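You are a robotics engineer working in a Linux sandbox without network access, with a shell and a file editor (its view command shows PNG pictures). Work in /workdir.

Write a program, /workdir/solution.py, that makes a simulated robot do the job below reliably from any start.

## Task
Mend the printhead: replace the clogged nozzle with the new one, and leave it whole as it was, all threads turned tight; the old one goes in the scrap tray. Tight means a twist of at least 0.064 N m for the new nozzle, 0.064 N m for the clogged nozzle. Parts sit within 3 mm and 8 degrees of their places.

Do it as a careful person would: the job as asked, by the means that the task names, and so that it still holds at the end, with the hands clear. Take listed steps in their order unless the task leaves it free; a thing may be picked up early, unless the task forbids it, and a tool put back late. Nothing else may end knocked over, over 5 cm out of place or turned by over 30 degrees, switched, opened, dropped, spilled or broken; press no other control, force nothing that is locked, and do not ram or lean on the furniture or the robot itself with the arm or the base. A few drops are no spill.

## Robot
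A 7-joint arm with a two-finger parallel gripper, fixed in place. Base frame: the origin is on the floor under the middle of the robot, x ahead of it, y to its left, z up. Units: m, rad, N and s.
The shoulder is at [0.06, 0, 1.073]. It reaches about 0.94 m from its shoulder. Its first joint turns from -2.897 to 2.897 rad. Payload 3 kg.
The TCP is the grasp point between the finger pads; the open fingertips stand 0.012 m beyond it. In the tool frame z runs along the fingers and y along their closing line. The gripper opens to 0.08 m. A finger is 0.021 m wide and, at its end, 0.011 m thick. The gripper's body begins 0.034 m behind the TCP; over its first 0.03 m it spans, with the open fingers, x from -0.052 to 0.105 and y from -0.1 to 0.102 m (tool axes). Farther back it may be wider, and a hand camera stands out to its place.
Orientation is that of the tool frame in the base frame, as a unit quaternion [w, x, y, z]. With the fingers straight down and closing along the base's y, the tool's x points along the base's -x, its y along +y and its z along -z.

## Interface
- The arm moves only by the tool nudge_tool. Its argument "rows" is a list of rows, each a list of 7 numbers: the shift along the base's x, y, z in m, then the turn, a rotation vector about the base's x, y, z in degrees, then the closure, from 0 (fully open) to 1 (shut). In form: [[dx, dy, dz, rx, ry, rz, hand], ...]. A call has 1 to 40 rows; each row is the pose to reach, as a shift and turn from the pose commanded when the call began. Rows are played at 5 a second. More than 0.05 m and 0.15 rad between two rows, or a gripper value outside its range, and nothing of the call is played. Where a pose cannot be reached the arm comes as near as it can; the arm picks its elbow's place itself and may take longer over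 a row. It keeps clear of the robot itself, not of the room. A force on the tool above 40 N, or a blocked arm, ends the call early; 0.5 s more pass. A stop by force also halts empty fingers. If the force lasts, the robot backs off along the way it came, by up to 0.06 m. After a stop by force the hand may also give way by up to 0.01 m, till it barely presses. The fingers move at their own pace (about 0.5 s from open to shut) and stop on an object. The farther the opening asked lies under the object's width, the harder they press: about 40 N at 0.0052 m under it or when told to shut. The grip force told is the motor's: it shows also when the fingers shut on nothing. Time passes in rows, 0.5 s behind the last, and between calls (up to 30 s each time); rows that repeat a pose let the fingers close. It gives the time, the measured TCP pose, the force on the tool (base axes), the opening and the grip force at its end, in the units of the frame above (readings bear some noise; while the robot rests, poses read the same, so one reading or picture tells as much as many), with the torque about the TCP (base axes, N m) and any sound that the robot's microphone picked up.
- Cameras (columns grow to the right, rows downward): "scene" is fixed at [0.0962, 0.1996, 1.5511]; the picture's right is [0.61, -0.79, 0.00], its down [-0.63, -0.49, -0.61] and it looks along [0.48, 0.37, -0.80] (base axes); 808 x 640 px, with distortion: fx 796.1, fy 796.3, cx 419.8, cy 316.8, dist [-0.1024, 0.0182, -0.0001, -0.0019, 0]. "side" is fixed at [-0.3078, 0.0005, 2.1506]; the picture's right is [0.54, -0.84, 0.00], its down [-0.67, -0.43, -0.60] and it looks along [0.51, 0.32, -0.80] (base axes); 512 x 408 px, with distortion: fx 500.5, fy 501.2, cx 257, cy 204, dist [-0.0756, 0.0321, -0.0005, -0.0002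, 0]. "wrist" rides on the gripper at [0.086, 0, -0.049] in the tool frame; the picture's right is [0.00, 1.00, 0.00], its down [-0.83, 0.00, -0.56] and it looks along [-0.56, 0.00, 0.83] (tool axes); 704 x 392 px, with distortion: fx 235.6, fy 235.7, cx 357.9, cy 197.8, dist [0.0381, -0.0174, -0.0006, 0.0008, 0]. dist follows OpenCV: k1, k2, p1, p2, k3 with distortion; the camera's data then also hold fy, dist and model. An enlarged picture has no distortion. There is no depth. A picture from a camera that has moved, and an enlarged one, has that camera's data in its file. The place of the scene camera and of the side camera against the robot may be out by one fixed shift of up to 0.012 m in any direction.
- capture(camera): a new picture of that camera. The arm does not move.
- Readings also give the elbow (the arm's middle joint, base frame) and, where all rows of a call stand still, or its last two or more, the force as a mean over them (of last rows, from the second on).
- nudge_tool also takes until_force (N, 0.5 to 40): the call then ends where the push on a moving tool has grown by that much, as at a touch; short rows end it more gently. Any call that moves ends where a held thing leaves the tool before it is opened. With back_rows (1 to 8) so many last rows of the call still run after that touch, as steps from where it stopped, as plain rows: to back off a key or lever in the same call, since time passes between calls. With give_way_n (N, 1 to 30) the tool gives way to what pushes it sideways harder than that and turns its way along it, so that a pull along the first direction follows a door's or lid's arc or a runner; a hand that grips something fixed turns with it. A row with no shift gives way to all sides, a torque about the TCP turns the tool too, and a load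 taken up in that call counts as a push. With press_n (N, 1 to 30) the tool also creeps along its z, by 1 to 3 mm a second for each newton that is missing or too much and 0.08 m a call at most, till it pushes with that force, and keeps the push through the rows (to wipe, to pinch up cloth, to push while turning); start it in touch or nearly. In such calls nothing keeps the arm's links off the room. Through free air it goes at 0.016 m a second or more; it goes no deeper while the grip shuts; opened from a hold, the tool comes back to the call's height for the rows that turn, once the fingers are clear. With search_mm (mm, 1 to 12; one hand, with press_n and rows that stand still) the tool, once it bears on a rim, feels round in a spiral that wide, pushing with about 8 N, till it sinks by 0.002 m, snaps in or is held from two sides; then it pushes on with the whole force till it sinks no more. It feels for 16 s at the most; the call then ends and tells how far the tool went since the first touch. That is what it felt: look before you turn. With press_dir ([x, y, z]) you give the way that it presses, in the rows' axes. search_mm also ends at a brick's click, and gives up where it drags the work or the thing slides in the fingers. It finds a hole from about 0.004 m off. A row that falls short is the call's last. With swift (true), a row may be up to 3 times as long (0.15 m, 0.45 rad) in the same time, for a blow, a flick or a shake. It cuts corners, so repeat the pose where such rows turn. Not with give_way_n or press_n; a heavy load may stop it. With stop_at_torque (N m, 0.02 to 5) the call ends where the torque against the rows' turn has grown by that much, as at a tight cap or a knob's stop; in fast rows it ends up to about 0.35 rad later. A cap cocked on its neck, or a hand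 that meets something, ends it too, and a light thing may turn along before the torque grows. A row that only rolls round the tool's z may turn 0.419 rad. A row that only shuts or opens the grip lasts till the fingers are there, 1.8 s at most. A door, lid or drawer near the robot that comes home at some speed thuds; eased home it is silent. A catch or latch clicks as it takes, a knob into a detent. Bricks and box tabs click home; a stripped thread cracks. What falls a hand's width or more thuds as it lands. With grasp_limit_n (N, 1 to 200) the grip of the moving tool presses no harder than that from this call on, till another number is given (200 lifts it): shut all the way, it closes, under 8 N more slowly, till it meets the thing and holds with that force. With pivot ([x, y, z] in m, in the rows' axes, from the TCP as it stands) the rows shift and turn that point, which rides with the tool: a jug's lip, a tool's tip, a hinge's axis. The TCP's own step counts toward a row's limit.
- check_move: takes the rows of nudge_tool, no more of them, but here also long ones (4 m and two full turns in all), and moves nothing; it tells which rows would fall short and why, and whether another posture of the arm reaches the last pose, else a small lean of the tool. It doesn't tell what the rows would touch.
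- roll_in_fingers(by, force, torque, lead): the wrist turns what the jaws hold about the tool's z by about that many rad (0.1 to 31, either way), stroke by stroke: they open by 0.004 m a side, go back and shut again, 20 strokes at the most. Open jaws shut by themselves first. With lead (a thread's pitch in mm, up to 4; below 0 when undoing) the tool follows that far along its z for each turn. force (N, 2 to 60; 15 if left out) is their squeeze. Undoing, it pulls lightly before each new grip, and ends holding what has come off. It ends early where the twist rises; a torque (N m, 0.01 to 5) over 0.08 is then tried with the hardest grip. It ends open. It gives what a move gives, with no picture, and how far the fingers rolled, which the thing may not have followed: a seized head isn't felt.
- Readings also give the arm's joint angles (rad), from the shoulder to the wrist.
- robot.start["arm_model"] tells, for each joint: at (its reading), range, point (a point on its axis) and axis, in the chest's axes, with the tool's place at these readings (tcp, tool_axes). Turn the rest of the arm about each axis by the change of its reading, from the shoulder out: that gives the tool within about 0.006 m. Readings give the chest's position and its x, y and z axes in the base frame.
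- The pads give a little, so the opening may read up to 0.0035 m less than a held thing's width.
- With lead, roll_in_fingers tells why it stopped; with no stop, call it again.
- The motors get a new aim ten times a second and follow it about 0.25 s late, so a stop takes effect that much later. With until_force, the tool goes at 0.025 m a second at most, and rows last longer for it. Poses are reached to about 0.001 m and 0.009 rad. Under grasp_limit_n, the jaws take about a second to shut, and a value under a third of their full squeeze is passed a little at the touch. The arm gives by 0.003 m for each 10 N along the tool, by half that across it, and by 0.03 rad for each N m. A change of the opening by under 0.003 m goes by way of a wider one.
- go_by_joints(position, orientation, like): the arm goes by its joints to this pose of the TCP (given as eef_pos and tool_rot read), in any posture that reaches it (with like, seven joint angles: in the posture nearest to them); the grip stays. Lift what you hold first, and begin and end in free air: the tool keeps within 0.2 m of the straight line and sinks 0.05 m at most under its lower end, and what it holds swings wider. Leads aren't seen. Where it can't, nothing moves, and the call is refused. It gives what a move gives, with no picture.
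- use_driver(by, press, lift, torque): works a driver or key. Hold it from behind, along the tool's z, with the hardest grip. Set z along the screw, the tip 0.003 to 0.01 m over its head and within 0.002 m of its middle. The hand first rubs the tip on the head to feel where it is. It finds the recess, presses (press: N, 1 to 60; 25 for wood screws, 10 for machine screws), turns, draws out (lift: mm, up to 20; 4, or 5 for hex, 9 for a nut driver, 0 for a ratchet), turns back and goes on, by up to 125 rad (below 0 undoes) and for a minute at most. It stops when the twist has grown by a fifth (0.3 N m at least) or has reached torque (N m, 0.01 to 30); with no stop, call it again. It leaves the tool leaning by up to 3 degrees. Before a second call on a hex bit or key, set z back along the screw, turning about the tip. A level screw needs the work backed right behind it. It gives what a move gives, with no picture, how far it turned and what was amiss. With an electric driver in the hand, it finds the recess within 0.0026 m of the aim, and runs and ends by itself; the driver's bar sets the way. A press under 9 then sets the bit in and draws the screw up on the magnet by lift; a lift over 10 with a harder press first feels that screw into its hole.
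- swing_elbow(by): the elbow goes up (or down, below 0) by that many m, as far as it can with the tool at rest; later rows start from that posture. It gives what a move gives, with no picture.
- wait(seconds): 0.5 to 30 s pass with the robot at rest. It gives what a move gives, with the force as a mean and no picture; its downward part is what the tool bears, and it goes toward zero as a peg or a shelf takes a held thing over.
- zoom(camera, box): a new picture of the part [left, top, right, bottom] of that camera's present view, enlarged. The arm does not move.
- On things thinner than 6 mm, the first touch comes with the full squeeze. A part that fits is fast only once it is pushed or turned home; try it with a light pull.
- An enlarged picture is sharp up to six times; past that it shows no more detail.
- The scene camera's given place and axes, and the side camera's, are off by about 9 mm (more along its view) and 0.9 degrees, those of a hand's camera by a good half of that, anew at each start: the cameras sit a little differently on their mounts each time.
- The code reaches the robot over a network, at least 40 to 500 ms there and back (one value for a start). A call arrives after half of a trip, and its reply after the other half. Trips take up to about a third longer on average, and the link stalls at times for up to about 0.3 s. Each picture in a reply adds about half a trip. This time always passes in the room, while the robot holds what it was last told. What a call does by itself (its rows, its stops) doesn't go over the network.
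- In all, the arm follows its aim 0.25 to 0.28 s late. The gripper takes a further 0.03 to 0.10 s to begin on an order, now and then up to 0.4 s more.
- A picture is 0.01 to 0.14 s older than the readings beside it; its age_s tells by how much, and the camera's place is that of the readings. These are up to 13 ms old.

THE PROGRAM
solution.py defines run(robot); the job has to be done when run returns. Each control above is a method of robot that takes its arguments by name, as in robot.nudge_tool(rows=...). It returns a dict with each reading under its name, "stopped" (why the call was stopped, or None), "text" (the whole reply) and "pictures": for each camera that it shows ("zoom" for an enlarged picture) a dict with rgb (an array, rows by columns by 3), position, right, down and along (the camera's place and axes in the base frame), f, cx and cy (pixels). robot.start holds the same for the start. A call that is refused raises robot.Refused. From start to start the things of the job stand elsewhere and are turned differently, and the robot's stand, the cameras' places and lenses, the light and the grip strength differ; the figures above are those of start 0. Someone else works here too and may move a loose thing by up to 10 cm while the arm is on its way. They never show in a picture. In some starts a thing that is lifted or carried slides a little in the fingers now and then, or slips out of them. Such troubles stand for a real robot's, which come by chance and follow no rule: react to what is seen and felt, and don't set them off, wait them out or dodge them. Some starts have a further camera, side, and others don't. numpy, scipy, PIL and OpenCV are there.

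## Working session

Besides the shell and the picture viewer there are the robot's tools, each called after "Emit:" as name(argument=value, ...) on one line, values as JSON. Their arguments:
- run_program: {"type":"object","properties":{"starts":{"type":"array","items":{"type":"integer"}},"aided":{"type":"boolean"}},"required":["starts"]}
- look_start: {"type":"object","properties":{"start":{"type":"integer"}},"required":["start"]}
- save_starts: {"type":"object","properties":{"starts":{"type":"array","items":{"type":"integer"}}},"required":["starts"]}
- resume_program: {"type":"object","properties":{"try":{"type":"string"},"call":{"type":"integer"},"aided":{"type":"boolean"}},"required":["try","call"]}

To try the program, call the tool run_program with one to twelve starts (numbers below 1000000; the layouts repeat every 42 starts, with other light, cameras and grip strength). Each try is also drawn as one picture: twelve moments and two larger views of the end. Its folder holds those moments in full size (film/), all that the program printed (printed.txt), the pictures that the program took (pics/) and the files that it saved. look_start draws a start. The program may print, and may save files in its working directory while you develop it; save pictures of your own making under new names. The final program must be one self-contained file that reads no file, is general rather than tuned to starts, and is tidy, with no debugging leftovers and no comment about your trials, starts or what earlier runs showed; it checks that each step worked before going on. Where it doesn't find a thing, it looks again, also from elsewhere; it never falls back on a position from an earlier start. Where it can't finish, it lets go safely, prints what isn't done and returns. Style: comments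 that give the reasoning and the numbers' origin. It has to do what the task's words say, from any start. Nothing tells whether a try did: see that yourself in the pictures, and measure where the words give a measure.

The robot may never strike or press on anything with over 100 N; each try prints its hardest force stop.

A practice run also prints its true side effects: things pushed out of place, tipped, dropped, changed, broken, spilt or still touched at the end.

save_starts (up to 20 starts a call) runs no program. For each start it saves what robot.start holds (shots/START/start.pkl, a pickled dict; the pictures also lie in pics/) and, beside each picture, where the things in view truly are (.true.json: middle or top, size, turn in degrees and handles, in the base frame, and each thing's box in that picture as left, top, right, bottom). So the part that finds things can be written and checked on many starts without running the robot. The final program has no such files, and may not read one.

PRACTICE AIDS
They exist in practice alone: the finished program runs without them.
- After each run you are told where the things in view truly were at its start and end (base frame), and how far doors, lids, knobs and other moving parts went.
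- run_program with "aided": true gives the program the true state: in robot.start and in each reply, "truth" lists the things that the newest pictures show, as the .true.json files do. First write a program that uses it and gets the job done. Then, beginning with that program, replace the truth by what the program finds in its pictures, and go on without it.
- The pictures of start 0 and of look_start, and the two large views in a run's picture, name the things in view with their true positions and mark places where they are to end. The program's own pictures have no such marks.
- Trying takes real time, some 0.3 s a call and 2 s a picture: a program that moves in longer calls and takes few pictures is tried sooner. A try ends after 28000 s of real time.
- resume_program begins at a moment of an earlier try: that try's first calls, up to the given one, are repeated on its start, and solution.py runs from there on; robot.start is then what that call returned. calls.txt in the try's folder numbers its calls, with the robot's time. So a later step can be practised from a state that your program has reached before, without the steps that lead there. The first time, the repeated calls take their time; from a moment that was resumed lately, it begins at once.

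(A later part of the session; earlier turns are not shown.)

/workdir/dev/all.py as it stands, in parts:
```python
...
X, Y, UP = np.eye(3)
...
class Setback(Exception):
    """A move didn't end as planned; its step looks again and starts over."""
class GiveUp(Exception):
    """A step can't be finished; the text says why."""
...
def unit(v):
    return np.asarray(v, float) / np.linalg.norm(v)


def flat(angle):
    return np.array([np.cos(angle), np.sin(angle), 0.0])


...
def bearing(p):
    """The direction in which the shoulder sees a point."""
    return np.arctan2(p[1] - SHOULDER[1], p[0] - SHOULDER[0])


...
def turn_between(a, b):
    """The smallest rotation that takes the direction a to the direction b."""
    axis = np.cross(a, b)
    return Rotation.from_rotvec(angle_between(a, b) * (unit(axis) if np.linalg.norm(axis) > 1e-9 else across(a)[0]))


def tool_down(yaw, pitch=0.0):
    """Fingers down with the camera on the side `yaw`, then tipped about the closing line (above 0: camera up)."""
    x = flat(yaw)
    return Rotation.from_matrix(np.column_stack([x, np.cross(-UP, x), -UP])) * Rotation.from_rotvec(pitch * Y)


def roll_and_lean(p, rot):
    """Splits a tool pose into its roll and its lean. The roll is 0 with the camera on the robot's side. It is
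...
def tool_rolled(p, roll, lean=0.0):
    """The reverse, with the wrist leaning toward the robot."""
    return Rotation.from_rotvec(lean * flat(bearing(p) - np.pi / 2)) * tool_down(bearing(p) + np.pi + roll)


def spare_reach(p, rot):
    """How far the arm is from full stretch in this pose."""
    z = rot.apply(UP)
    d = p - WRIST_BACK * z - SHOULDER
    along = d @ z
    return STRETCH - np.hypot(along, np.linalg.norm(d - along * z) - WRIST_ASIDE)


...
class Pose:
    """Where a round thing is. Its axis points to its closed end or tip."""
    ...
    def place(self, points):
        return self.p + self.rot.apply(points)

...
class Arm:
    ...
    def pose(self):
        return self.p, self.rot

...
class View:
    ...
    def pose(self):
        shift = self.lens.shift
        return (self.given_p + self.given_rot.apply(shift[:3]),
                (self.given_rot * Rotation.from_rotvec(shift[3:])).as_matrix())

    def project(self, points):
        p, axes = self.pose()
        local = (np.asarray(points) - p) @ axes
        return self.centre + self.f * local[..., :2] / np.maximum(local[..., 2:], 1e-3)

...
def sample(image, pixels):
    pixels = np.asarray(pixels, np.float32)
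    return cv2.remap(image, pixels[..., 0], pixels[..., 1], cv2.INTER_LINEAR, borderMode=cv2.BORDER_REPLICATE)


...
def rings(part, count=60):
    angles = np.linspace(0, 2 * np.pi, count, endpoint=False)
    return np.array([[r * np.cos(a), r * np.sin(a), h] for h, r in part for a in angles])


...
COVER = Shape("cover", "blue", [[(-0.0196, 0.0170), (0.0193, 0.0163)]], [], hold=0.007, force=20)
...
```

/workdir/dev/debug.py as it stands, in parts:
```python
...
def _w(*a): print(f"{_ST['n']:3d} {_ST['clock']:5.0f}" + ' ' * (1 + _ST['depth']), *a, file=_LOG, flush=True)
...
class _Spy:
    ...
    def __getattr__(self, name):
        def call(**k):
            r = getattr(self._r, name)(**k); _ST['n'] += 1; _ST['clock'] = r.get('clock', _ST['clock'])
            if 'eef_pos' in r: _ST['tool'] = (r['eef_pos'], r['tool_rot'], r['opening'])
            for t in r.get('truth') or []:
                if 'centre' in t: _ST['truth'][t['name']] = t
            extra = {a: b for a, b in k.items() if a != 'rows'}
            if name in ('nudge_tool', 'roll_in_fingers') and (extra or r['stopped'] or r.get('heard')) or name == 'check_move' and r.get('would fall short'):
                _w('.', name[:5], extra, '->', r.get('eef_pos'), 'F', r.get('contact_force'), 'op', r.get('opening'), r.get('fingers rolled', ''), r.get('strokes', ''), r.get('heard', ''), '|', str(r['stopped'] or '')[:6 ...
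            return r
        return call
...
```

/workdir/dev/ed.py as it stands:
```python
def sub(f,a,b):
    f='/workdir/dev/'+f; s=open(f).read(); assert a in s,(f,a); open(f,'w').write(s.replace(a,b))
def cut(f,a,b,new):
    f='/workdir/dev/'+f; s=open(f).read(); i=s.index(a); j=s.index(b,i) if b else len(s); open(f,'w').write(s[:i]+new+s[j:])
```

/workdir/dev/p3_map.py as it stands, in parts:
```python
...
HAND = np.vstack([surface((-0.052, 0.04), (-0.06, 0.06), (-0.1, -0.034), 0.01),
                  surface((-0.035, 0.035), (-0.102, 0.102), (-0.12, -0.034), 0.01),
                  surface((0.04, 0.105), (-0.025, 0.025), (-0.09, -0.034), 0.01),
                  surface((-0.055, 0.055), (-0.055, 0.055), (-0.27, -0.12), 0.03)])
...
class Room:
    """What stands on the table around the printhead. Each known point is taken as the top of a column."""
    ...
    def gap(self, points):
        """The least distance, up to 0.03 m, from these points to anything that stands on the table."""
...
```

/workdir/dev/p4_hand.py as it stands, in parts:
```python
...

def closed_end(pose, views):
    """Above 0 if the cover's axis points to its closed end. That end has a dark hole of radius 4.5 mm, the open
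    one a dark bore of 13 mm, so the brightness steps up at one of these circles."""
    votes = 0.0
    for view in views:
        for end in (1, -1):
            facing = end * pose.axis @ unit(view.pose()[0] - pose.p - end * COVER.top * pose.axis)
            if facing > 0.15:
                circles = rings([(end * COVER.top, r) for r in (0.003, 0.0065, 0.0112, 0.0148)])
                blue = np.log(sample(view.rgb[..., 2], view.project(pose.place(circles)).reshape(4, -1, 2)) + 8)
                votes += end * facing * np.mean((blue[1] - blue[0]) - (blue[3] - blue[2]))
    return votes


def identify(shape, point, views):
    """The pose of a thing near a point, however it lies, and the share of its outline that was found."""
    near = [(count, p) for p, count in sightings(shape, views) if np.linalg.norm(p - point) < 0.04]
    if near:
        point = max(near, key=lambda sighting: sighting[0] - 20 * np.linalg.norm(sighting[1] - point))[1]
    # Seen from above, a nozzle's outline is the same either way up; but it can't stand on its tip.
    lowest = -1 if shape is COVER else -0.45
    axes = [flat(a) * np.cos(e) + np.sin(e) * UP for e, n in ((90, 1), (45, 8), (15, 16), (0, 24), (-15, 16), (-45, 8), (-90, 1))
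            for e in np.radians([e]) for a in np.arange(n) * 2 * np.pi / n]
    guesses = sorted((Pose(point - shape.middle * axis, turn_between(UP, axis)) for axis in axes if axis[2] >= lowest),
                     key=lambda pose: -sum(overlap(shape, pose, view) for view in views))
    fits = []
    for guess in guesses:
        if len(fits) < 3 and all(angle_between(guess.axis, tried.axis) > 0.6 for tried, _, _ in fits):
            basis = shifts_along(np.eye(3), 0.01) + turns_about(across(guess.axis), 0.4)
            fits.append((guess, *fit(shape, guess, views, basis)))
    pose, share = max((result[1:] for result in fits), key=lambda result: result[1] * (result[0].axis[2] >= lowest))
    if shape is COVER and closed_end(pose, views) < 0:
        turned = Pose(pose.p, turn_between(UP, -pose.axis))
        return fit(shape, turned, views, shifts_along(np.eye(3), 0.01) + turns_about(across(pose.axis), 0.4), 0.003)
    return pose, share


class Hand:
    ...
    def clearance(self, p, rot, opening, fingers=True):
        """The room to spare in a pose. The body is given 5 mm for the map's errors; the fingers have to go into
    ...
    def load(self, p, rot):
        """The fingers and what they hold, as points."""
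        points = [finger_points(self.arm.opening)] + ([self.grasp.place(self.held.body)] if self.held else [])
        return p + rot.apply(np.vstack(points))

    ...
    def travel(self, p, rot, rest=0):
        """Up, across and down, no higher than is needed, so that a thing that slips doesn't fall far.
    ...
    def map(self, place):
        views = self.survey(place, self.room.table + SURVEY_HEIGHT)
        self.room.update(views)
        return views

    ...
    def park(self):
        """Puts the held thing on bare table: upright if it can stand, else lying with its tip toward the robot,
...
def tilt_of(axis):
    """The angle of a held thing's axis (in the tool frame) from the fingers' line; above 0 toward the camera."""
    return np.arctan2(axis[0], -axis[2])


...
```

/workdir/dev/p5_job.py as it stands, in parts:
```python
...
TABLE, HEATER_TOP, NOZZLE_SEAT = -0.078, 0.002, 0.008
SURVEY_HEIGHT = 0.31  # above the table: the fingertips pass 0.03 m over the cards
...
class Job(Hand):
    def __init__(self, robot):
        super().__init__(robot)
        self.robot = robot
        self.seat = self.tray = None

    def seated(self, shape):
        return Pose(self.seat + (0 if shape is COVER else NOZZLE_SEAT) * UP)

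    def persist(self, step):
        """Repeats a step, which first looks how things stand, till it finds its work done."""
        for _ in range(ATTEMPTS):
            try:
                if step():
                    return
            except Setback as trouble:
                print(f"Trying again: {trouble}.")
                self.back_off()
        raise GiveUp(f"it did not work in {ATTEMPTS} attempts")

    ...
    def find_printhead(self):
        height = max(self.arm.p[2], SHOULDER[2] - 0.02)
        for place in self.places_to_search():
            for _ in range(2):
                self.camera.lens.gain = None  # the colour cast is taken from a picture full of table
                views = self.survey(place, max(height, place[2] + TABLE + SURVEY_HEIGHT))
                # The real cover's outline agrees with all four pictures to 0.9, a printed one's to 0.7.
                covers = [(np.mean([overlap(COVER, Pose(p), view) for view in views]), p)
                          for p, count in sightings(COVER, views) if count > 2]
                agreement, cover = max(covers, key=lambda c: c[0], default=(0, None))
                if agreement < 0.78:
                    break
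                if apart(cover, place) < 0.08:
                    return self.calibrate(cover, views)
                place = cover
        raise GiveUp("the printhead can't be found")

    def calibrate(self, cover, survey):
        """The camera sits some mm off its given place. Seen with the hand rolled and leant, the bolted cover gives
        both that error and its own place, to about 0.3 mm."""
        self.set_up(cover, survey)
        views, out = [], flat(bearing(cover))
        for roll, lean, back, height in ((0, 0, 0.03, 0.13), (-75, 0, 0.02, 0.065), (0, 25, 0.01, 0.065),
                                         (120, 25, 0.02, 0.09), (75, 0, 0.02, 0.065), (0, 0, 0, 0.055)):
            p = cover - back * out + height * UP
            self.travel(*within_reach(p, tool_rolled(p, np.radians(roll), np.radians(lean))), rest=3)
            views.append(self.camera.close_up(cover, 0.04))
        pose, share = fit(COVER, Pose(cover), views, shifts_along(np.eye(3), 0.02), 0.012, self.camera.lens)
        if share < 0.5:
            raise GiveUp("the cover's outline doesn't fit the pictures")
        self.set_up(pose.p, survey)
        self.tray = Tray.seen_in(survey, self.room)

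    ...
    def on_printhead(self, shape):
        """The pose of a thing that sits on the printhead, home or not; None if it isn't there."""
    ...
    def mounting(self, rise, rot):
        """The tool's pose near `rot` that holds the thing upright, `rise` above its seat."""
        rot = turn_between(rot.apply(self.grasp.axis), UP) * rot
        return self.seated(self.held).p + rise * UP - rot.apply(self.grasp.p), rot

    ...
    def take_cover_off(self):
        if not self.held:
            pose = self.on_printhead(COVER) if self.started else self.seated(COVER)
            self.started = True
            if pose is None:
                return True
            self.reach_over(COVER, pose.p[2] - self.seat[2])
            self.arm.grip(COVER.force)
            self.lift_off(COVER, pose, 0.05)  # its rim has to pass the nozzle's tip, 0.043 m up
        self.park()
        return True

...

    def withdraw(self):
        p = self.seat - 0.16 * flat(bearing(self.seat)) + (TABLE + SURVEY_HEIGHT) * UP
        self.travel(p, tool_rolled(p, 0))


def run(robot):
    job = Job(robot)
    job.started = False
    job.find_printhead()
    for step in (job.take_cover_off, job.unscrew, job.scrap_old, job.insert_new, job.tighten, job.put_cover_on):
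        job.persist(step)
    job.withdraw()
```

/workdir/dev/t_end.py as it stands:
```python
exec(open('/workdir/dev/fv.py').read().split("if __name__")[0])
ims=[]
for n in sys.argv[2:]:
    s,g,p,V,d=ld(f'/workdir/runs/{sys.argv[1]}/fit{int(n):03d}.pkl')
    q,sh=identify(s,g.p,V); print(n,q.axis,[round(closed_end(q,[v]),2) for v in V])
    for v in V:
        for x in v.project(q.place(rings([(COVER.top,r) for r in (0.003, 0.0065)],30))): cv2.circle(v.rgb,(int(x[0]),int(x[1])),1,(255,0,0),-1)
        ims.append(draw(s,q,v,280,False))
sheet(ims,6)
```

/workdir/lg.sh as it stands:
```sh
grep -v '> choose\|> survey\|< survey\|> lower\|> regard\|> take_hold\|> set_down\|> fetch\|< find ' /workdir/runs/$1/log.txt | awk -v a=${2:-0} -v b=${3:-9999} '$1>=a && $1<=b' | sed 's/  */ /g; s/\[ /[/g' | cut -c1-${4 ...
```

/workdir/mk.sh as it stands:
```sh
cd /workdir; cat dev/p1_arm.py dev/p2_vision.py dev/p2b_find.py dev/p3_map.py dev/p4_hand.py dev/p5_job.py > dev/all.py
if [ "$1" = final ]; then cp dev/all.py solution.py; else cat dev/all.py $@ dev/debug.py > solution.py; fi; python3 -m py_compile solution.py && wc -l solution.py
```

View /workdir/c.png

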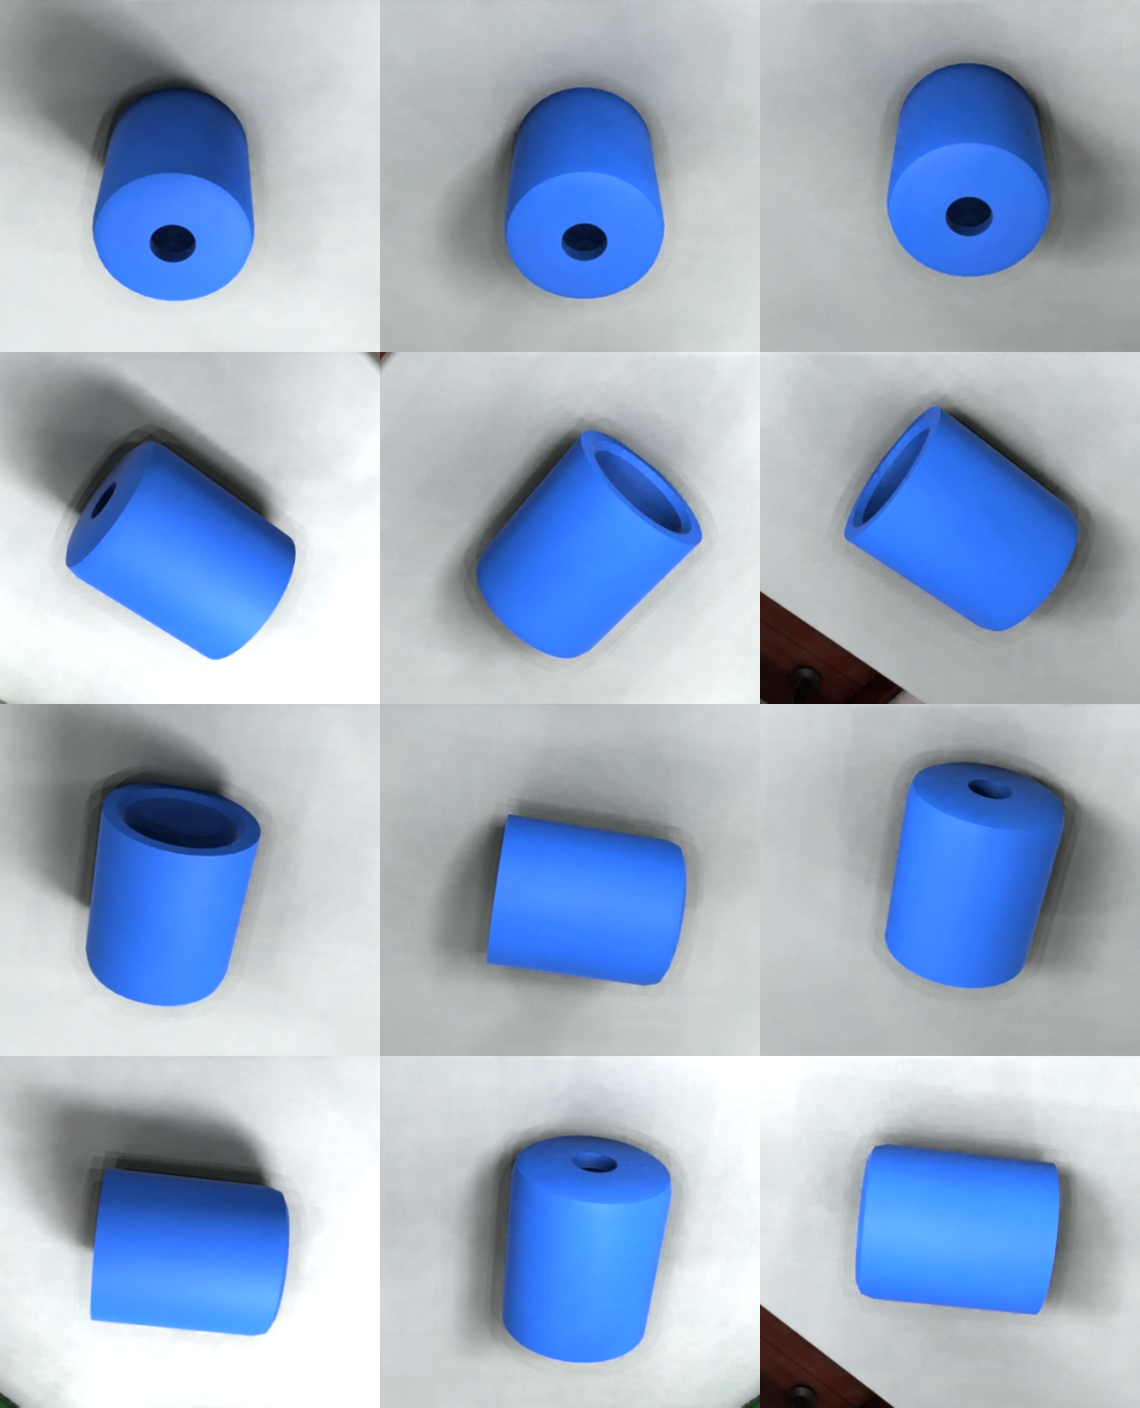

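```bash
cd /workdir; python3 - <<'E'
exec(open('dev/ed.py').read())
cut('p4_hand.py','def closed_end','def identify','''def closed_end(pose, views):
    """Above 0 if the cover's axis points to its closed end. Only that end has a dark hole of radius 4.5 mm with
    brighter blue all round it. The hole is sought 3 mm either way along the axis, to allow for the pose's error."""
    votes = 0.0
    for view in views:
        for end in (1, -1):
            facing = end * pose.axis @ unit(view.pose()[0] - pose.p - end * COVER.top * pose.axis)
            if facing > 0.15:
                circles = rings([(end * COVER.top + h, r) for h in np.arange(-0.003, 0.003, 0.0003) for r in (0.002, 0.008)])
                blue = np.log(sample(view.rgb[..., 2], view.project(pose.place(circles)).reshape(-1, 60, 2)) + 8)
                contrast = (np.percentile(blue[1::2], 10, axis=1) - np.median(blue[::2], axis=1)).max()
                print(end, round(facing,2), round(contrast,2))
                votes += end * facing * np.clip(contrast - 0.2, -0.2, 0.4)
    return votes


''')
E
sh mk.sh; python3 dev/t_end.py 016_start0 214 248 285 322
```

```text
1429 solution.py
-1 0.84 1.46
-1 0.83 1.47
-1 0.85 1.41
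1 0.82 1.5
1 0.83 1.48
1 0.86 1.42
214 [-0.0082  0.0045  1.    ] [np.float64(0.33), np.float64(0.33), np.float64(0.34)]
-1 0.21 0.95
1 0.26 -0.26
1 0.17 -0.09
1 0.17 0.93
-1 0.3 -0.24
-1 0.19 -0.17
248 [ 0.9972  0.0738 -0.0109] [np.float64(0.07), np.float64(0.06), np.float64(0.04)]
-1 0.39 -0.05
1 0.39 0.5
-1 0.39 -0.05
1 0.39 0.5
285 [-0.501   0.8651  0.0232] [np.float64(0.08), 0.0, np.float64(0.12)]
1 0.41 0.47
1 0.41 0.47
322 [-0.7545 -0.6563  0.005 ] [0.0, np.float64(0.11), 0.0]
```

```bash
cd /workdir; python3 - <<'E'
exec(open('dev/ed.py').read())
sub('p4_hand.py',"                print(end, round(facing,2), round(contrast,2))\n","")
E
sh mk.sh; cat > dev/t_mount.py <<'E'
exec(open('/workdir/dev/fv.py').read().split("if __name__")[0])
pts=np.load('runs/016_start0/room337.npy')
seat=np.array([0.4805,0.556,0.818])
j=Job.__new__(Job); j.seat=seat; j.room=Room(seat,0.74); j.room.points=pts; j.room.fixed = seat + rings([(HEATER_TOP, 0.006), (HEATER_TOP, 0.012), (-0.02, 0.016), (-0.03, 0.02)])
j.held=COVER; ax=np.array([0.898,0,-0.439]); j.grasp=Pose([-0.0017,0,0.0067],turn_between(UP,ax))
for yaw in np.radians(np.arange(0,360,15)):
    p,rot=j.mounting(0.012,tool_down(yaw,tilt_of(j.grasp.axis)))
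    z = rot.apply(UP)
    print(round(np.degrees(yaw)), z.round(2), round(roll_and_lean(p,rot)[0],2), round(spare_reach(p,rot),3), round(j.clearance(p,rot,0,False),4), round(j.room.gap(p+rot.apply(HAND)),4))
im=np.zeros((700,700,3),np.uint8)
o=np.argsort(pts[:,2])
for q in pts[o]:
    h=np.clip((q[2]-0.74)/0.25,0,1)**0.5; c=cv2.applyColorMap(np.uint8([[h*255]]),cv2.COLORMAP_JET)[0,0]
    cv2.circle(im,(int(350-(q[1]-seat[1])*1000),int(350-(q[0]-seat[0])*1000)),1,[int(x) for x in c],-1)
cv2.imwrite('c.png',im)
E
python3 dev/t_mount.py
```

```text
1428 solution.py
0 [ 0.9   0.   -0.44] 2.21 0.178 -0.005 0.0
15 [ 0.87  0.23 -0.44] 2.48 0.203 -0.005 0.0
30 [ 0.78  0.45 -0.44] 2.74 0.212 -0.005 0.0
45 [ 0.64  0.64 -0.44] 3.0 0.204 -0.005 0.0
60 [ 0.45  0.78 -0.44] 3.27 0.203 -0.005 0.0
75 [ 0.23  0.87 -0.44] 3.53 0.212 -0.005 0.0
90 [-0.    0.9  -0.44] 3.79 0.204 -0.005 0.0
105 [-0.23  0.87 -0.44] -2.23 0.179 -0.005 0.0
120 [-0.45  0.78 -0.44] -1.96 0.141 -0.005 0.0
135 [-0.64  0.64 -0.44] -1.7 0.094 -0.005 0.0
150 [-0.78  0.45 -0.44] -1.44 0.044 -0.005 0.0
165 [-0.87  0.23 -0.44] -1.18 -0.005 -0.005 0.0
180 [-0.9   0.   -0.44] -0.92 -0.051 -0.005 0.0
195 [-0.87 -0.23 -0.44] -0.66 -0.089 -0.005 0.0
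210 [-0.78 -0.45 -0.44] -0.4 -0.116 -0.005 0.0
225 [-0.64 -0.64 -0.44] -0.14 -0.131 -0.005 0.0
240 [-0.45 -0.78 -0.44] 0.12 -0.132 -0.005 0.0
255 [-0.23 -0.87 -0.44] 0.38 -0.117 -0.005 0.0
270 [-0.   -0.9  -0.44] 0.64 -0.09 -0.005 0.0
285 [ 0.23 -0.87 -0.44] 0.9 -0.053 -0.005 0.0
300 [ 0.45 -0.78 -0.44] 1.16 -0.008 -0.005 0.0
315 [ 0.64 -0.64 -0.44] 1.43 0.042 -0.005 0.0
330 [ 0.78 -0.45 -0.44] 1.69 0.092 -0.005 0.0
345 [ 0.87 -0.23 -0.44] 1.95 0.139 -0.005 0.0
```

View /workdir/c.png

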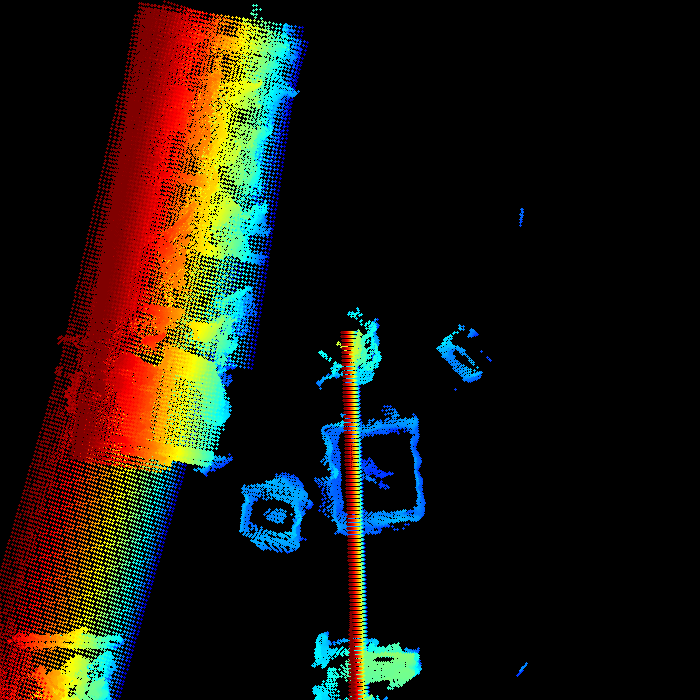

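```bash
cd /workdir; python3 - <<'E'
exec(open('dev/ed.py').read())
sub('p5_job.py',"        self.seat = self.tray = None\n","        self.seat = self.tray = None\n        self.cover_touched = False\n")
sub('p5_job.py',"""            pose = self.on_printhead(COVER) if self.started else self.seated(COVER)
            self.started = True
""","""            pose = self.on_printhead(COVER) if self.cover_touched else self.seated(COVER)
            self.cover_touched = True
""")
sub('p5_job.py',"""            except Setback as trouble:
""","""            except (Setback, self.robot.Refused) as trouble:
""")
sub('p5_job.py',"""                    return self.calibrate(cover, views)
""","""                    self.calibrate(cover, views)
                    return True
""")
sub('p5_job.py',"""raise GiveUp("the cover's outline doesn't fit the pictures")""","""raise Setback("the cover's outline doesn't fit the pictures")""")
cut('p5_job.py','    def withdraw',None,'''    def withdraw(self):
        """Leaves the hand empty and clear of the work."""
        if self.held:
            self.map(self.seat)
            self.park()
        if self.room:
            p = self.seat - 0.16 * flat(bearing(self.seat)) + (TABLE + SURVEY_HEIGHT) * UP
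            self.travel(p, tool_rolled(p, 0))
        return True


def run(robot):
    job = Job(robot)
    steps = [("find the printhead", job.find_printhead),
             ("take the cover off", job.take_cover_off),
             ("unscrew the clogged nozzle", job.unscrew),
             ("put the clogged nozzle in the scrap tray", job.scrap_old),
             ("set the new nozzle in", job.insert_new),
             ("turn the new nozzle tight", job.tighten),
             ("put the cover back on", job.put_cover_on)]
    try:
        while steps:
            job.persist(steps[0][1])
            steps.pop(0)
        print("The printhead is mended.")
    except GiveUp as reason:
        print(f"Stopped, because {reason}. Not done: {'; '.join(name for name, _ in steps)}.")
    try:
        job.persist(job.withdraw)
    except GiveUp as reason:
        print(f"The hand is not clear of the work, because {reason}.")
''')
sub('debug.py',"                if 'centre' in t: _ST['truth'][t['name']] = t\n","""                if 'centre' in t:
                    o = _ST['truth'].get(t['name'])
                    if o and (np.linalg.norm(np.subtract(o['centre'], t['centre'])) > 0.0025 or abs(o.get('tilt', 0) - t.get('tilt', 0)) > 10): _w('~', t['name'], o['centre'], '->', t['centre'], 'tilt', t.get('tilt'))
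                    _ST['truth'][t['name']] = t
""")
E
sh mk.sh
```

```text
1452 solution.py
```

Emit:
run_program(starts=[0,1], aided=true)

```text
start 0: the program ran to its end; ended at 527 s after 186 calls; force stops 0; side effects: none; picture: runs/017_start0/film.png
truly, at the start (base frame, m): new nozzle middle [0.529, 0.484, 0.76], turned -152.0 degrees; heater cover middle [0.48, 0.556, 0.818], turned 0.0 degrees; clogged nozzle middle [0.48, 0.556, 0.821], turned 0.0 degrees; scrap tray top [0.357, 0.529, 0.744], turned -175.0 degrees; desk lamp middle [0.68, -0.24, 1.128], turned -70.0 degrees
truly, at the end (base frame, m): new nozzle middle [0.48, 0.556, 0.821], turned 148.0 degrees; heater cover middle [0.48, 0.556, 0.818], turned 2.0 degrees; clogged nozzle middle [0.354, 0.533, 0.752], turned 92.0 degrees; scrap tray top [0.357, 0.529, 0.744], turned -175.0 degrees; scrap tray middle [0.357, 0.529, 0.751], turned -175.0 degrees; long finger link middle [0.167, 0.524, 0.795], turned to 85.0 degrees (shut 0.0, open 95.0); long finger tip middle [0.169, 0.499, 0.777], turned to 85.0 degrees (shut 0.0, open 95.0); ring finger tip middle [0.114, 0.548, 0.852], turned to 0.0 degrees (shut 0.0, open 95.0); printed long finger middle [0.167, 0.547, 0.78], turned 0.0 degrees; nozzle block middle [0.314, 0.629, 0.753], turned -12.0 degrees; ring finger link middle [0.119, 0.548, 0.814], turned to 0.0 degrees (shut 0.0, open 95.0); printed ring finger middle [0.121, 0.548, 0.78], turned 0.0 degrees; thumb tip middle [0.075, 0.548, 0.82], turned to 0.0 degrees (shut 0.0, open 95.0); index finger tip middle [0.041, 0.548, 0.85], turned to 0.0 degrees (shut 0.0, open 95.0); printed thumb middle [0.075, 0.548, 0.78], turned 0.0 degrees; leaflet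 middle [0.585, 0.74, 0.873], turned -9.0 degrees
truly, parts that move: long finger link turns from 0 (shut) to 95 (open) degrees: 85 at the start, 85 to 85 on the way, 85 at the end; long finger tip turns from 0 (shut) to 95 (open) degrees: 85 at the start, 85 to 85 on the way, 85 at the end; ring finger tip turns from 0 (shut) to 95 (open) degrees: 0 at the start, 0 to 0 on the way, 0 at the end; ring finger link turns from 0 (shut) to 95 (open) degrees: 0 at the start, 0 to 0 on the way, 0 at the end; thumb tip turns from 0 (shut) to 95 (open) degrees: 0 at the start, 0 to 0 on the way, 0 at the end; index finger tip turns from 0 (shut) to 95 (open) degrees: 0 at the start, 0 to 0 on the way, 0 at the end; index finger link turns from 0 (shut) to 95 (open) degrees: 0 at the start, 0 to 0 on the way, 0 at the end
The printhead is mended.

start 1: the program ran to its end; ended at 466 s after 204 calls; force stops 0; side effects: none; picture: runs/017_start1/film.png
truly, at the start (base frame, m): new nozzle middle [0.34, 0.451, 0.76], turned -110.0 degrees; heater cover middle [0.53, 0.456, 0.818], turned 0.0 degrees; clogged nozzle middle [0.53, 0.456, 0.821], turned 0.0 degrees; scrap tray top [0.358, 0.544, 0.744], turned 14.0 degrees
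truly, at the end (base frame, m): new nozzle middle [0.53, 0.456, 0.824], turned -66.0 degrees; heater cover middle [0.65, 0.368, 0.76], turned -24.0 degrees; clogged nozzle middle [0.361, 0.553, 0.752], turned 180.0 degrees; scrap tray top [0.358, 0.544, 0.744], turned 14.0 degrees; nozzle block middle [0.413, 0.434, 0.753], turned 26.0 degrees; long finger link middle [0.217, 0.424, 0.795], turned to 85.0 degrees (shut 0.0, open 95.0); ring finger tip middle [0.164, 0.448, 0.852], turned to 0.0 degrees (shut 0.0, open 95.0); long finger tip middle [0.219, 0.399, 0.777], turned to 85.0 degrees (shut 0.0, open 95.0); printed long finger middle [0.217, 0.447, 0.78], turned 0.0 degrees; ring finger link middle [0.169, 0.448, 0.814], turned to 0.0 degrees (shut 0.0, open 95.0); scrap tray middle [0.358, 0.544, 0.751], turned 14.0 degrees; printed ring finger middle [0.171, 0.448, 0.78], turned 0.0 degrees; thumb tip middle [0.125, 0.448, 0.82], turned to 0.0 degrees (shut 0.0, open 95.0); index finger tip middle [0.091, 0.448, 0.85], turned to 0.0 degrees (shut 0.0, open 95.0); printed thumb middle [0.125, 0.448, 0.78], turned 0.0 degrees; index finger link middle [0.083, 0.448, 0.814], turned to 0.0 degrees (shut 0.0, open 95.0)
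truly, parts that move: long finger link turns from 0 (shut) to 95 (open) degrees: 85 at the start, 85 to 85 on the way, 85 at the end; ring finger tip turns from 0 (shut) to 95 (open) degrees: 0 at the start, 0 to 0 on the way, 0 at the end; long finger tip turns from 0 (shut) to 95 (open) degrees: 85 at the start, 85 to 85 on the way, 85 at the end; ring finger link turns from 0 (shut) to 95 (open) degrees: 0 at the start, 0 to 0 on the way, 0 at the end; thumb tip turns from 0 (shut) to 95 (open) degrees: 0 at the start, 0 to 0 on the way, 0 at the end; index finger tip turns from 0 (shut) to 95 (open) degrees: 0 at the start, 0 to 0 on the way, 0 at the end; index finger link turns from 0 (shut) to 95 (open) degrees: 0 at the start, 0 to 0 on the way, 0 at the end
Trying again: there is no room to look from two sides.
Trying again: there is no room to look from two sides.
Trying again: there is no room to look from two sides.
Trying again: no pose of the hand has room there.
Trying again: no pose of the hand has room there.
Trying again: no pose of the hand has room there.
Trying again: no pose of the hand has room there.
Trying again: no pose of the hand has room there.
Trying again: no pose of the hand has room there.
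Trying again: no pose of the hand has room there.
Trying again: no pose of the hand has room there.
Stopped, because it did not work in 8 attempts. Not done: turn the new nozzle tight; put the cover back on.
```

View /workdir/runs/017_start0/film.png

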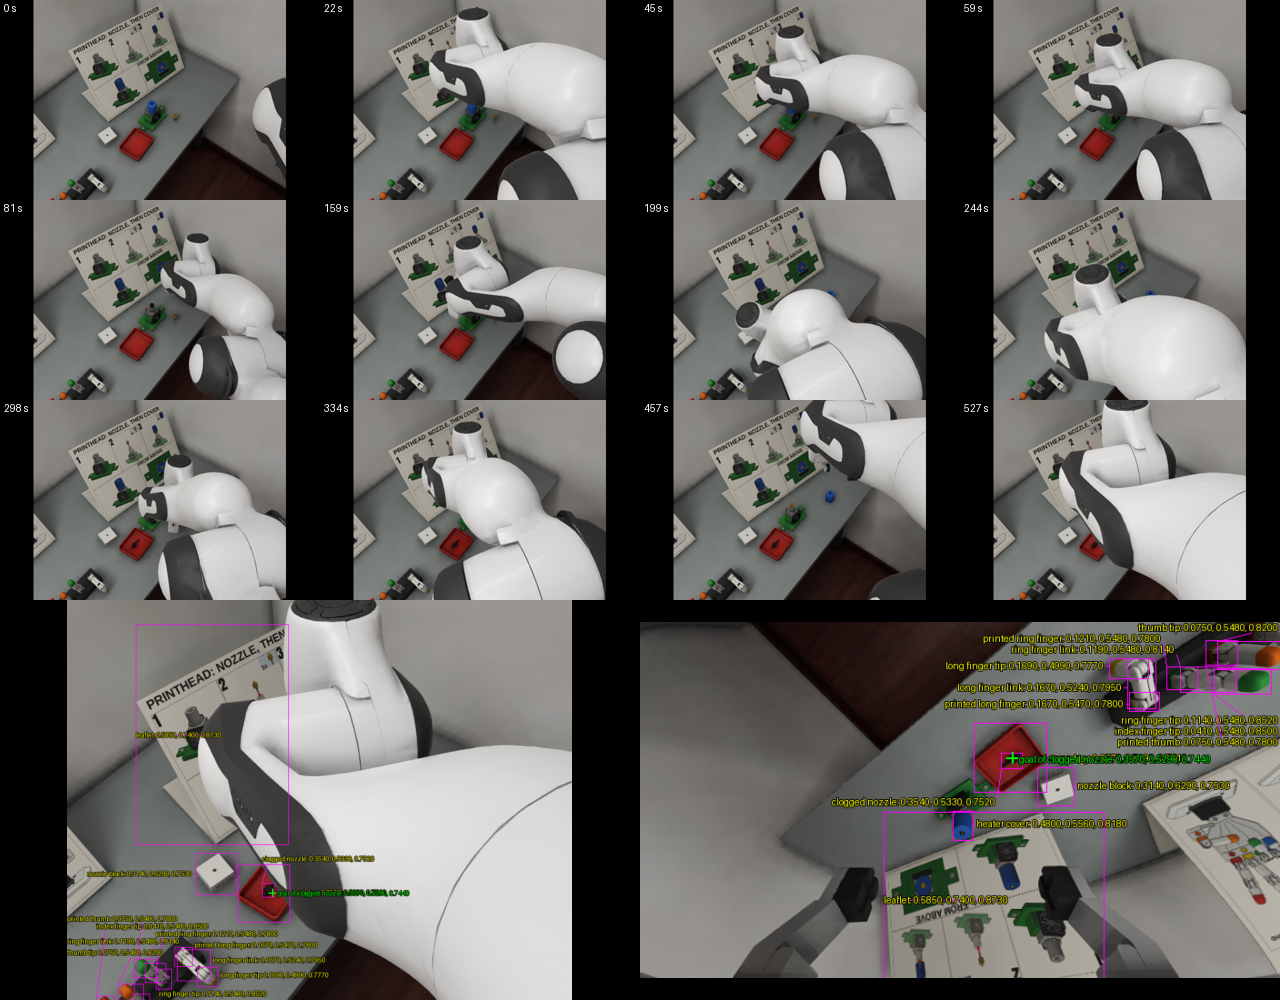

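```bash
cd /workdir; sh lg.sh 017_start0 0 420 170 | grep -v '< choose\|< lower'
```

```text
 0 0 > find_printhead
 9 12 > calibrate [485.4 553.5 813.5] [4]
 21 44 fit cover 6 P([480.2 555.7 818.8] ax[0. 0. 1.]) 0.88
 21 44 < find_printhead True
 21 44 > take_cover_off
 21 44 > reach_over cover 0.0000
 28 61 . nudge {'until_force': 3.5} -> [0.4812, 0.5567, 0.8255] F [-0.7, 0.8, 1.1] op 0.0521 | 
 32 66 . nudge {'grasp_limit_n': 20} -> [0.4808, 0.5567, 0.8259] F [-1.3, 2.0, -0.1] op 0.0321 | 
 32 66 grasp P([1.1 -0. 7.1] ax[0.005 -0.002 -1. ]) tilt 0.3 world P([480.1 555.7 818.8] ax[0. 0. 1.]) ([0.48, 0.556, 0.818], 'tilt', 0, 'yaw', 0.0)
 33 70 ~ heater cover [0.48, 0.556, 0.818] -> [0.48, 0.555, 0.868] tilt 0
 33 70 . nudge {} -> [0.4809, 0.5561, 0.8752] F [-0.4, 0.1, -0.5] op 0.0321 pop | 
 33 70 > park
 35 75 ~ heater cover [0.48, 0.556, 0.868] -> [0.644, 0.495, 0.812] tilt 0
 36 75 fit cover 1 P([644.9 495.9 811.7] ax[-0.018 -0.012 1. ]) 0.63
 36 75 grasp P([0.4 -0. 10.1] ax[0.021 -0.002 -1. ]) tilt 1.2 world P([644.9 495.9 811.7] ax[-0.018 -0.012 1. ]) ([0.644, 0.495, 0.811], 'tilt', 0, 'yaw', -14.0)
 37 79 ~ heater cover [0.644, 0.495, 0.811] -> [0.645, 0.495, 0.76] tilt 1
 37 79 . nudge {'until_force': 2.5} -> [0.6459, 0.4959, 0.7708] F [-0.1, -0.2, 0.3] op 0.0321 | stopped in row 11: the force on the tool changed by as much 
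 39 83 < take_cover_off True
 39 83 > unscrew
 39 83 > reach_over clogged nozzle
 46 93 . nudge {'until_force': 3.5} -> [0.4805, 0.556, 0.836] F [-0.5, -0.7, -0.3] op 0.0332 | 
 48 158 . roll_ {'by': -18.84955592153876, 'force': 25, 'lead': -1.0} -> [0.4802, 0.5562, 0.8374] F [-0.2, -0.3, 0.5] op 0.0244 -16.406 6 | 
 49 176 ~ clogged nozzle [0.48, 0.556, 0.823] -> [0.48, 0.555, 0.828] tilt 0
 49 176 . roll_ {'by': -18.84955592153876, 'force': 25, 'lead': -1.0} -> [0.4801, 0.5544, 0.8422] F [0.4, -0.7, -0.8] op 0.0144 -3.142 2 | it has come off its thread and 
 50 177 . nudge {'grasp_limit_n': 25} -> [0.4801, 0.5544, 0.8421] F [-1.3, 0.4, 0.0] op 0.0144 | 
 50 177 grasp P([1.2 0. 11.8] ax[0.004 0.004 -1. ]) tilt 0.2 world P([480.1 555.7 830.3] ax[0. 0. 1.]) ([0.48, 0.555, 0.828], 'tilt', 0, 'yaw', 44.0)
 51 180 ~ clogged nozzle [0.48, 0.555, 0.828] -> [0.48, 0.556, 0.857] tilt 0
 51 180 < unscrew True
 51 180 > scrap_old
 51 180 > find_tray
 52 187 ~ clogged nozzle [0.48, 0.556, 0.857] -> [0.324, 0.467, 0.888] tilt 0
 54 187 fit clogged nozzle 1 P([323.3 466.6 895.7] ax[-0.013 -0.022 1. ]) 0.49
 54 187 grasp P([1.8 0. 6.1] ax[0.027 0.004 -1. ]) tilt 1.6 world P([323.3 466.6 895.7] ax[-0.013 -0.022 1. ]) ([0.324, 0.467, 0.887], 'tilt', 0, 'yaw', -168.0)
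 56 195 ~ clogged nozzle [0.324, 0.467, 0.887] -> [0.377, 0.532, 0.816] tilt 21
 58 199 ~ clogged nozzle [0.377, 0.532, 0.817] -> [0.377, 0.533, 0.764] tilt 21
 58 199 . nudge {'until_force': 2.5} -> [0.3733, 0.5328, 0.7773] F [0.3, 0.1, 0.3] op 0.0144 | stopped in row 12: the force on the tool changed by as much 
 59 200 ~ clogged nozzle [0.377, 0.533, 0.764] -> [0.354, 0.533, 0.752] tilt 90
 60 202 < scrap_old False
 60 202 > scrap_old
 60 202 > find clogged nozzle
 70 216 > inspect clogged nozzle [351.9 531.6 749.7]
 76 238 fit clogged nozzle 3 P([348.4 532.8 753.6] ax[-0.998 -0.047 0.04 ]) 0.47
 76 238 fit clogged nozzle 3 P([348. 533.4 752.4] ax[-0.88 -0.177 0.44 ]) 0.32
 76 238 fit clogged nozzle 3 P([360.6 533. 752.7] ax[0.999 0.027 -0.025]) 0.2
 76 238 < inspect P([348.4 532.8 753.6] ax[-0.998 -0.047 0.04 ])
 76 238 truth ([0.354, 0.533, 0.752], 'tilt', 90, 'yaw', 92.0)
 76 238 > find_tray
 78 244 < scrap_old True
 78 244 > insert_new
 78 244 > find new nozzle
 88 256 > inspect new nozzle [530.1 482.8 764.9]
 94 277 fit new nozzle 3 P([528.8 483.7 766.8] ax[-0.028 -0.014 1. ]) 0.78
 94 277 fit new nozzle 3 P([529.1 483.5 766.9] ax[-0.583 0.566 0.583]) 0.37
 94 277 fit new nozzle 3 P([528.5 484.3 766.7] ax[0.566 -0.582 0.584]) 0.37
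 94 277 < inspect P([528.8 483.7 766.8] ax[0. 0. 1.])
 94 277 truth ([0.529, 0.484, 0.76], 'tilt', 0, 'yaw', -152.0)
 94 277 > pick new nozzle P([528.8 483.7 766.8] ax[0. 0. 1.])
101 291 fit new nozzle 1 P([528.6 484.5 766.8] ax[0. 0. 1.]) 0.96
103 297 . nudge {'until_force': 3.5} -> [0.5284, 0.4837, 0.7737] F [0.3, -0.3, -0.4] op 0.0333 | 
105 300 . nudge {'grasp_limit_n': 25} -> [0.5286, 0.4836, 0.7749] F [0.5, -0.4, -0.4] op 0.0148 | 
105 300 grasp P([-0. -0. 8.1] ax[0.007 0. -1. ]) tilt 0.4 world P([528.6 483.6 766.8] ax[0. 0. 1.]) ([0.529, 0.484, 0.761], 'tilt', 0, 'yaw', -152.0)
106 302 ~ new nozzle [0.529, 0.484, 0.761] -> [0.528, 0.483, 0.81] tilt 0
107 302 fit new nozzle 1 P([527.8 483.3 816.2] ax[-0.023 0.039 0.999]) 0.61
107 302 grasp P([-0. -0. 8.1] ax[0.007 0. -1. ]) tilt 0.4 world P([527.9 483.1 815.9] ax[0. 0. 1.]) ([0.529, 0.483, 0.81], 'tilt', 0, 'yaw', -152.0)
107 302 < fetch True
107 302 > mount
109 306 ~ new nozzle [0.529, 0.483, 0.81] -> [0.482, 0.556, 0.859] tilt 0
110 306 fit new nozzle 1 P([482.1 555.8 866.2] ax[0.023 0.041 0.999]) 0.58
110 306 grasp P([-0. -0. 8.1] ax[0.007 0. -1. ]) tilt 0.4 world P([482.1 555.8 865.6] ax[-0.004 -0.006 1. ]) ([0.482, 0.556, 0.859], 'tilt', 0, 'yaw', 149.0)
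111 308 ~ new nozzle [0.482, 0.556, 0.859] -> [0.48, 0.556, 0.844] tilt 0
112 310 ~ new nozzle [0.48, 0.556, 0.844] -> [0.481, 0.556, 0.839] tilt 0
112 310 . nudge {'press_n': 4, 'press_dir': [0, 0, -1]} -> [0.4809, 0.5565, 0.853] F [0.3, 0.0, 0.3] op 0.0148 | 
113 316 ~ new nozzle [0.481, 0.556, 0.839] -> [0.48, 0.556, 0.824] tilt 0
113 316 . nudge {'press_n': 4, 'press_dir': [0, 0, -1], 'search_mm': 5} -> [0.4806, 0.5559, 0.8383] F [-0.7, 0.2, 0.3] op 0.0148 | stopped in row 3: it sank and bears aga
115 319 < insert_new False
115 319 > insert_new
115 319 > on_printhead new nozzle
120 326 fit new nozzle 2 P([480.3 555.7 830.3] ax[-0.009 -0.006 1. ]) 0.93
120 326 < on_printhead P([480.3 555.7 830.3] ax[-0.009 -0.006 1. ])
120 326 < insert_new True
120 326 > tighten
120 326 > on_printhead new nozzle
125 334 fit new nozzle 2 P([480.5 555.9 830.3] ax[-0.044 -0.019 0.999]) 0.91
125 334 < on_printhead P([480.5 555.9 830.3] ax[-0.044 -0.019 0.999])
125 334 > reach_over new nozzle 0.0025
132 344 . nudge {'until_force': 3.5} -> [0.4807, 0.5558, 0.8375] F [0.2, 0.3, -0.3] op 0.0341 | 
136 396 . roll_ {'by': 12.566370614359172, 'force': 25, 'lead': 1.0, 'torque': 0.12} -> [0.4799, 0.5559, 0.8359] F [-0.8, 0.6, 0.4] op 0.0249 12.566 6 | 
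137 433 . roll_ {'by': 12.566370614359172, 'force': 25, 'lead': 1.0, 'torque': 0.12} -> [0.4801, 0.556, 0.835] F [-0.2, -0.1, 0.1] op 0.0245 6.161 5 | the twist at the wr
138 445 . roll_ {'by': 12.566370614359172, 'force': 25, 'lead': 1.0, 'torque': 0.12} -> [0.4801, 0.5561, 0.8351] F [0.3, 0.5, 0.8] op 0.0238 0.017 2 | the twist at the wr
139 446 < tighten True
139 446 > put_cover_on
139 446 > find cover
149 459 > inspect cover [644.8 493.9 760.4]
155 478 fit cover 3 P([645. 495. 760.6] ax[-0.004 -0.005 1. ]) 0.83
155 478 fit cover 3 P([645. 495. 759.1] ax[-0.006 0.002 -1. ]) 0.77
155 478 fit cover 3 P([644. 496. 761.1] ax[0.634 -0.586 0.504]) 0.28
155 478 < inspect P([645. 495. 760.6] ax[0. 0. 1.])
155 478 truth ([0.645, 0.495, 0.76], 'tilt', 0, 'yaw', -13.0)
155 478 > pick cover P([645. 495. 760.6] ax[0. 0. 1.])
162 487 fit cover 1 P([644.5 494.8 760.6] ax[0. 0. 1.]) 0.9
164 492 . nudge {'until_force': 3.5} -> [0.644, 0.4954, 0.7677] F [0.5, 0.4, 0.7] op 0.0521 | 
168 497 . nudge {'grasp_limit_n': 20} -> [0.6449, 0.4948, 0.7672] F [0.0, 0.3, 0.0] op 0.0333 | 
168 497 grasp P([-0.1 0. 6.6] ax[0.003 0.004 -1. ]) tilt 0.1 world P([645. 494.8 760.6] ax[0. 0. 1.]) ([0.645, 0.495, 0.76], 'tilt', 0, 'yaw', -13.0)
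169 500 ~ heater cover [0.645, 0.495, 0.76] -> [0.644, 0.495, 0.809] tilt 0
170 500 fit cover 1 P([644.4 494.7 809.4] ax[-0.024 0.007 1. ]) 0.64
170 500 grasp P([-0.1 0. 6.6] ax[0.003 0.004 -1. ]) tilt 0.1 world P([644.3 494.7 809.8] ax[0. 0. 1.]) ([0.644, 0.495, 0.809], 'tilt', 0, 'yaw', -13.0)
170 500 < fetch True
170 500 > mount
172 504 ~ heater cover [0.644, 0.495, 0.809] -> [0.481, 0.553, 0.88] tilt 0
173 504 fit cover 1 P([481.2 553.4 880.4] ax[-0.024 0.002 1. ]) 0.64
173 504 grasp P([-0.1 0. 6.6] ax[0.003 0.004 -1. ]) tilt 0.1 world P([481.2 553.4 880.8] ax[0.001 0.002 1. ]) ([0.48, 0.554, 0.88], 'tilt', 0, 'yaw', 2.0)
174 505 ~ heater cover [0.48, 0.554, 0.88] -> [0.479, 0.556, 0.865] tilt 0
177 509 ~ heater cover [0.48, 0.556, 0.863] -> [0.48, 0.557, 0.848] tilt 0
177 509 . nudge {'press_n': 12, 'press_dir': [0, 0, -1]} -> [0.4801, 0.5567, 0.8557] F [-0.7, 0.7, 0.5] op 0.0333 | 
178 513 ~ heater cover [0.48, 0.557, 0.848] -> [0.48, 0.556, 0.818] tilt 0
178 513 . nudge {'press_n': 12, 'press_dir': [0, 0, -1], 'search_mm': 5} -> [0.4806, 0.5559, 0.8255] F [0.4, 0.3, -1.0] op 0.0333 snap | stopped in row 3: it sank and bea
180 516 < put_cover_on False
180 516 > put_cover_on
180 516 > on_printhead cover
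185 523 fit cover 2 P([480.4 556. 818.6] ax[-0.005 -0. 1. ]) 0.87
185 523 < on_printhead P([480.4 556. 818.6] ax[-0.005 -0. 1. ])
185 523 < put_cover_on True
```

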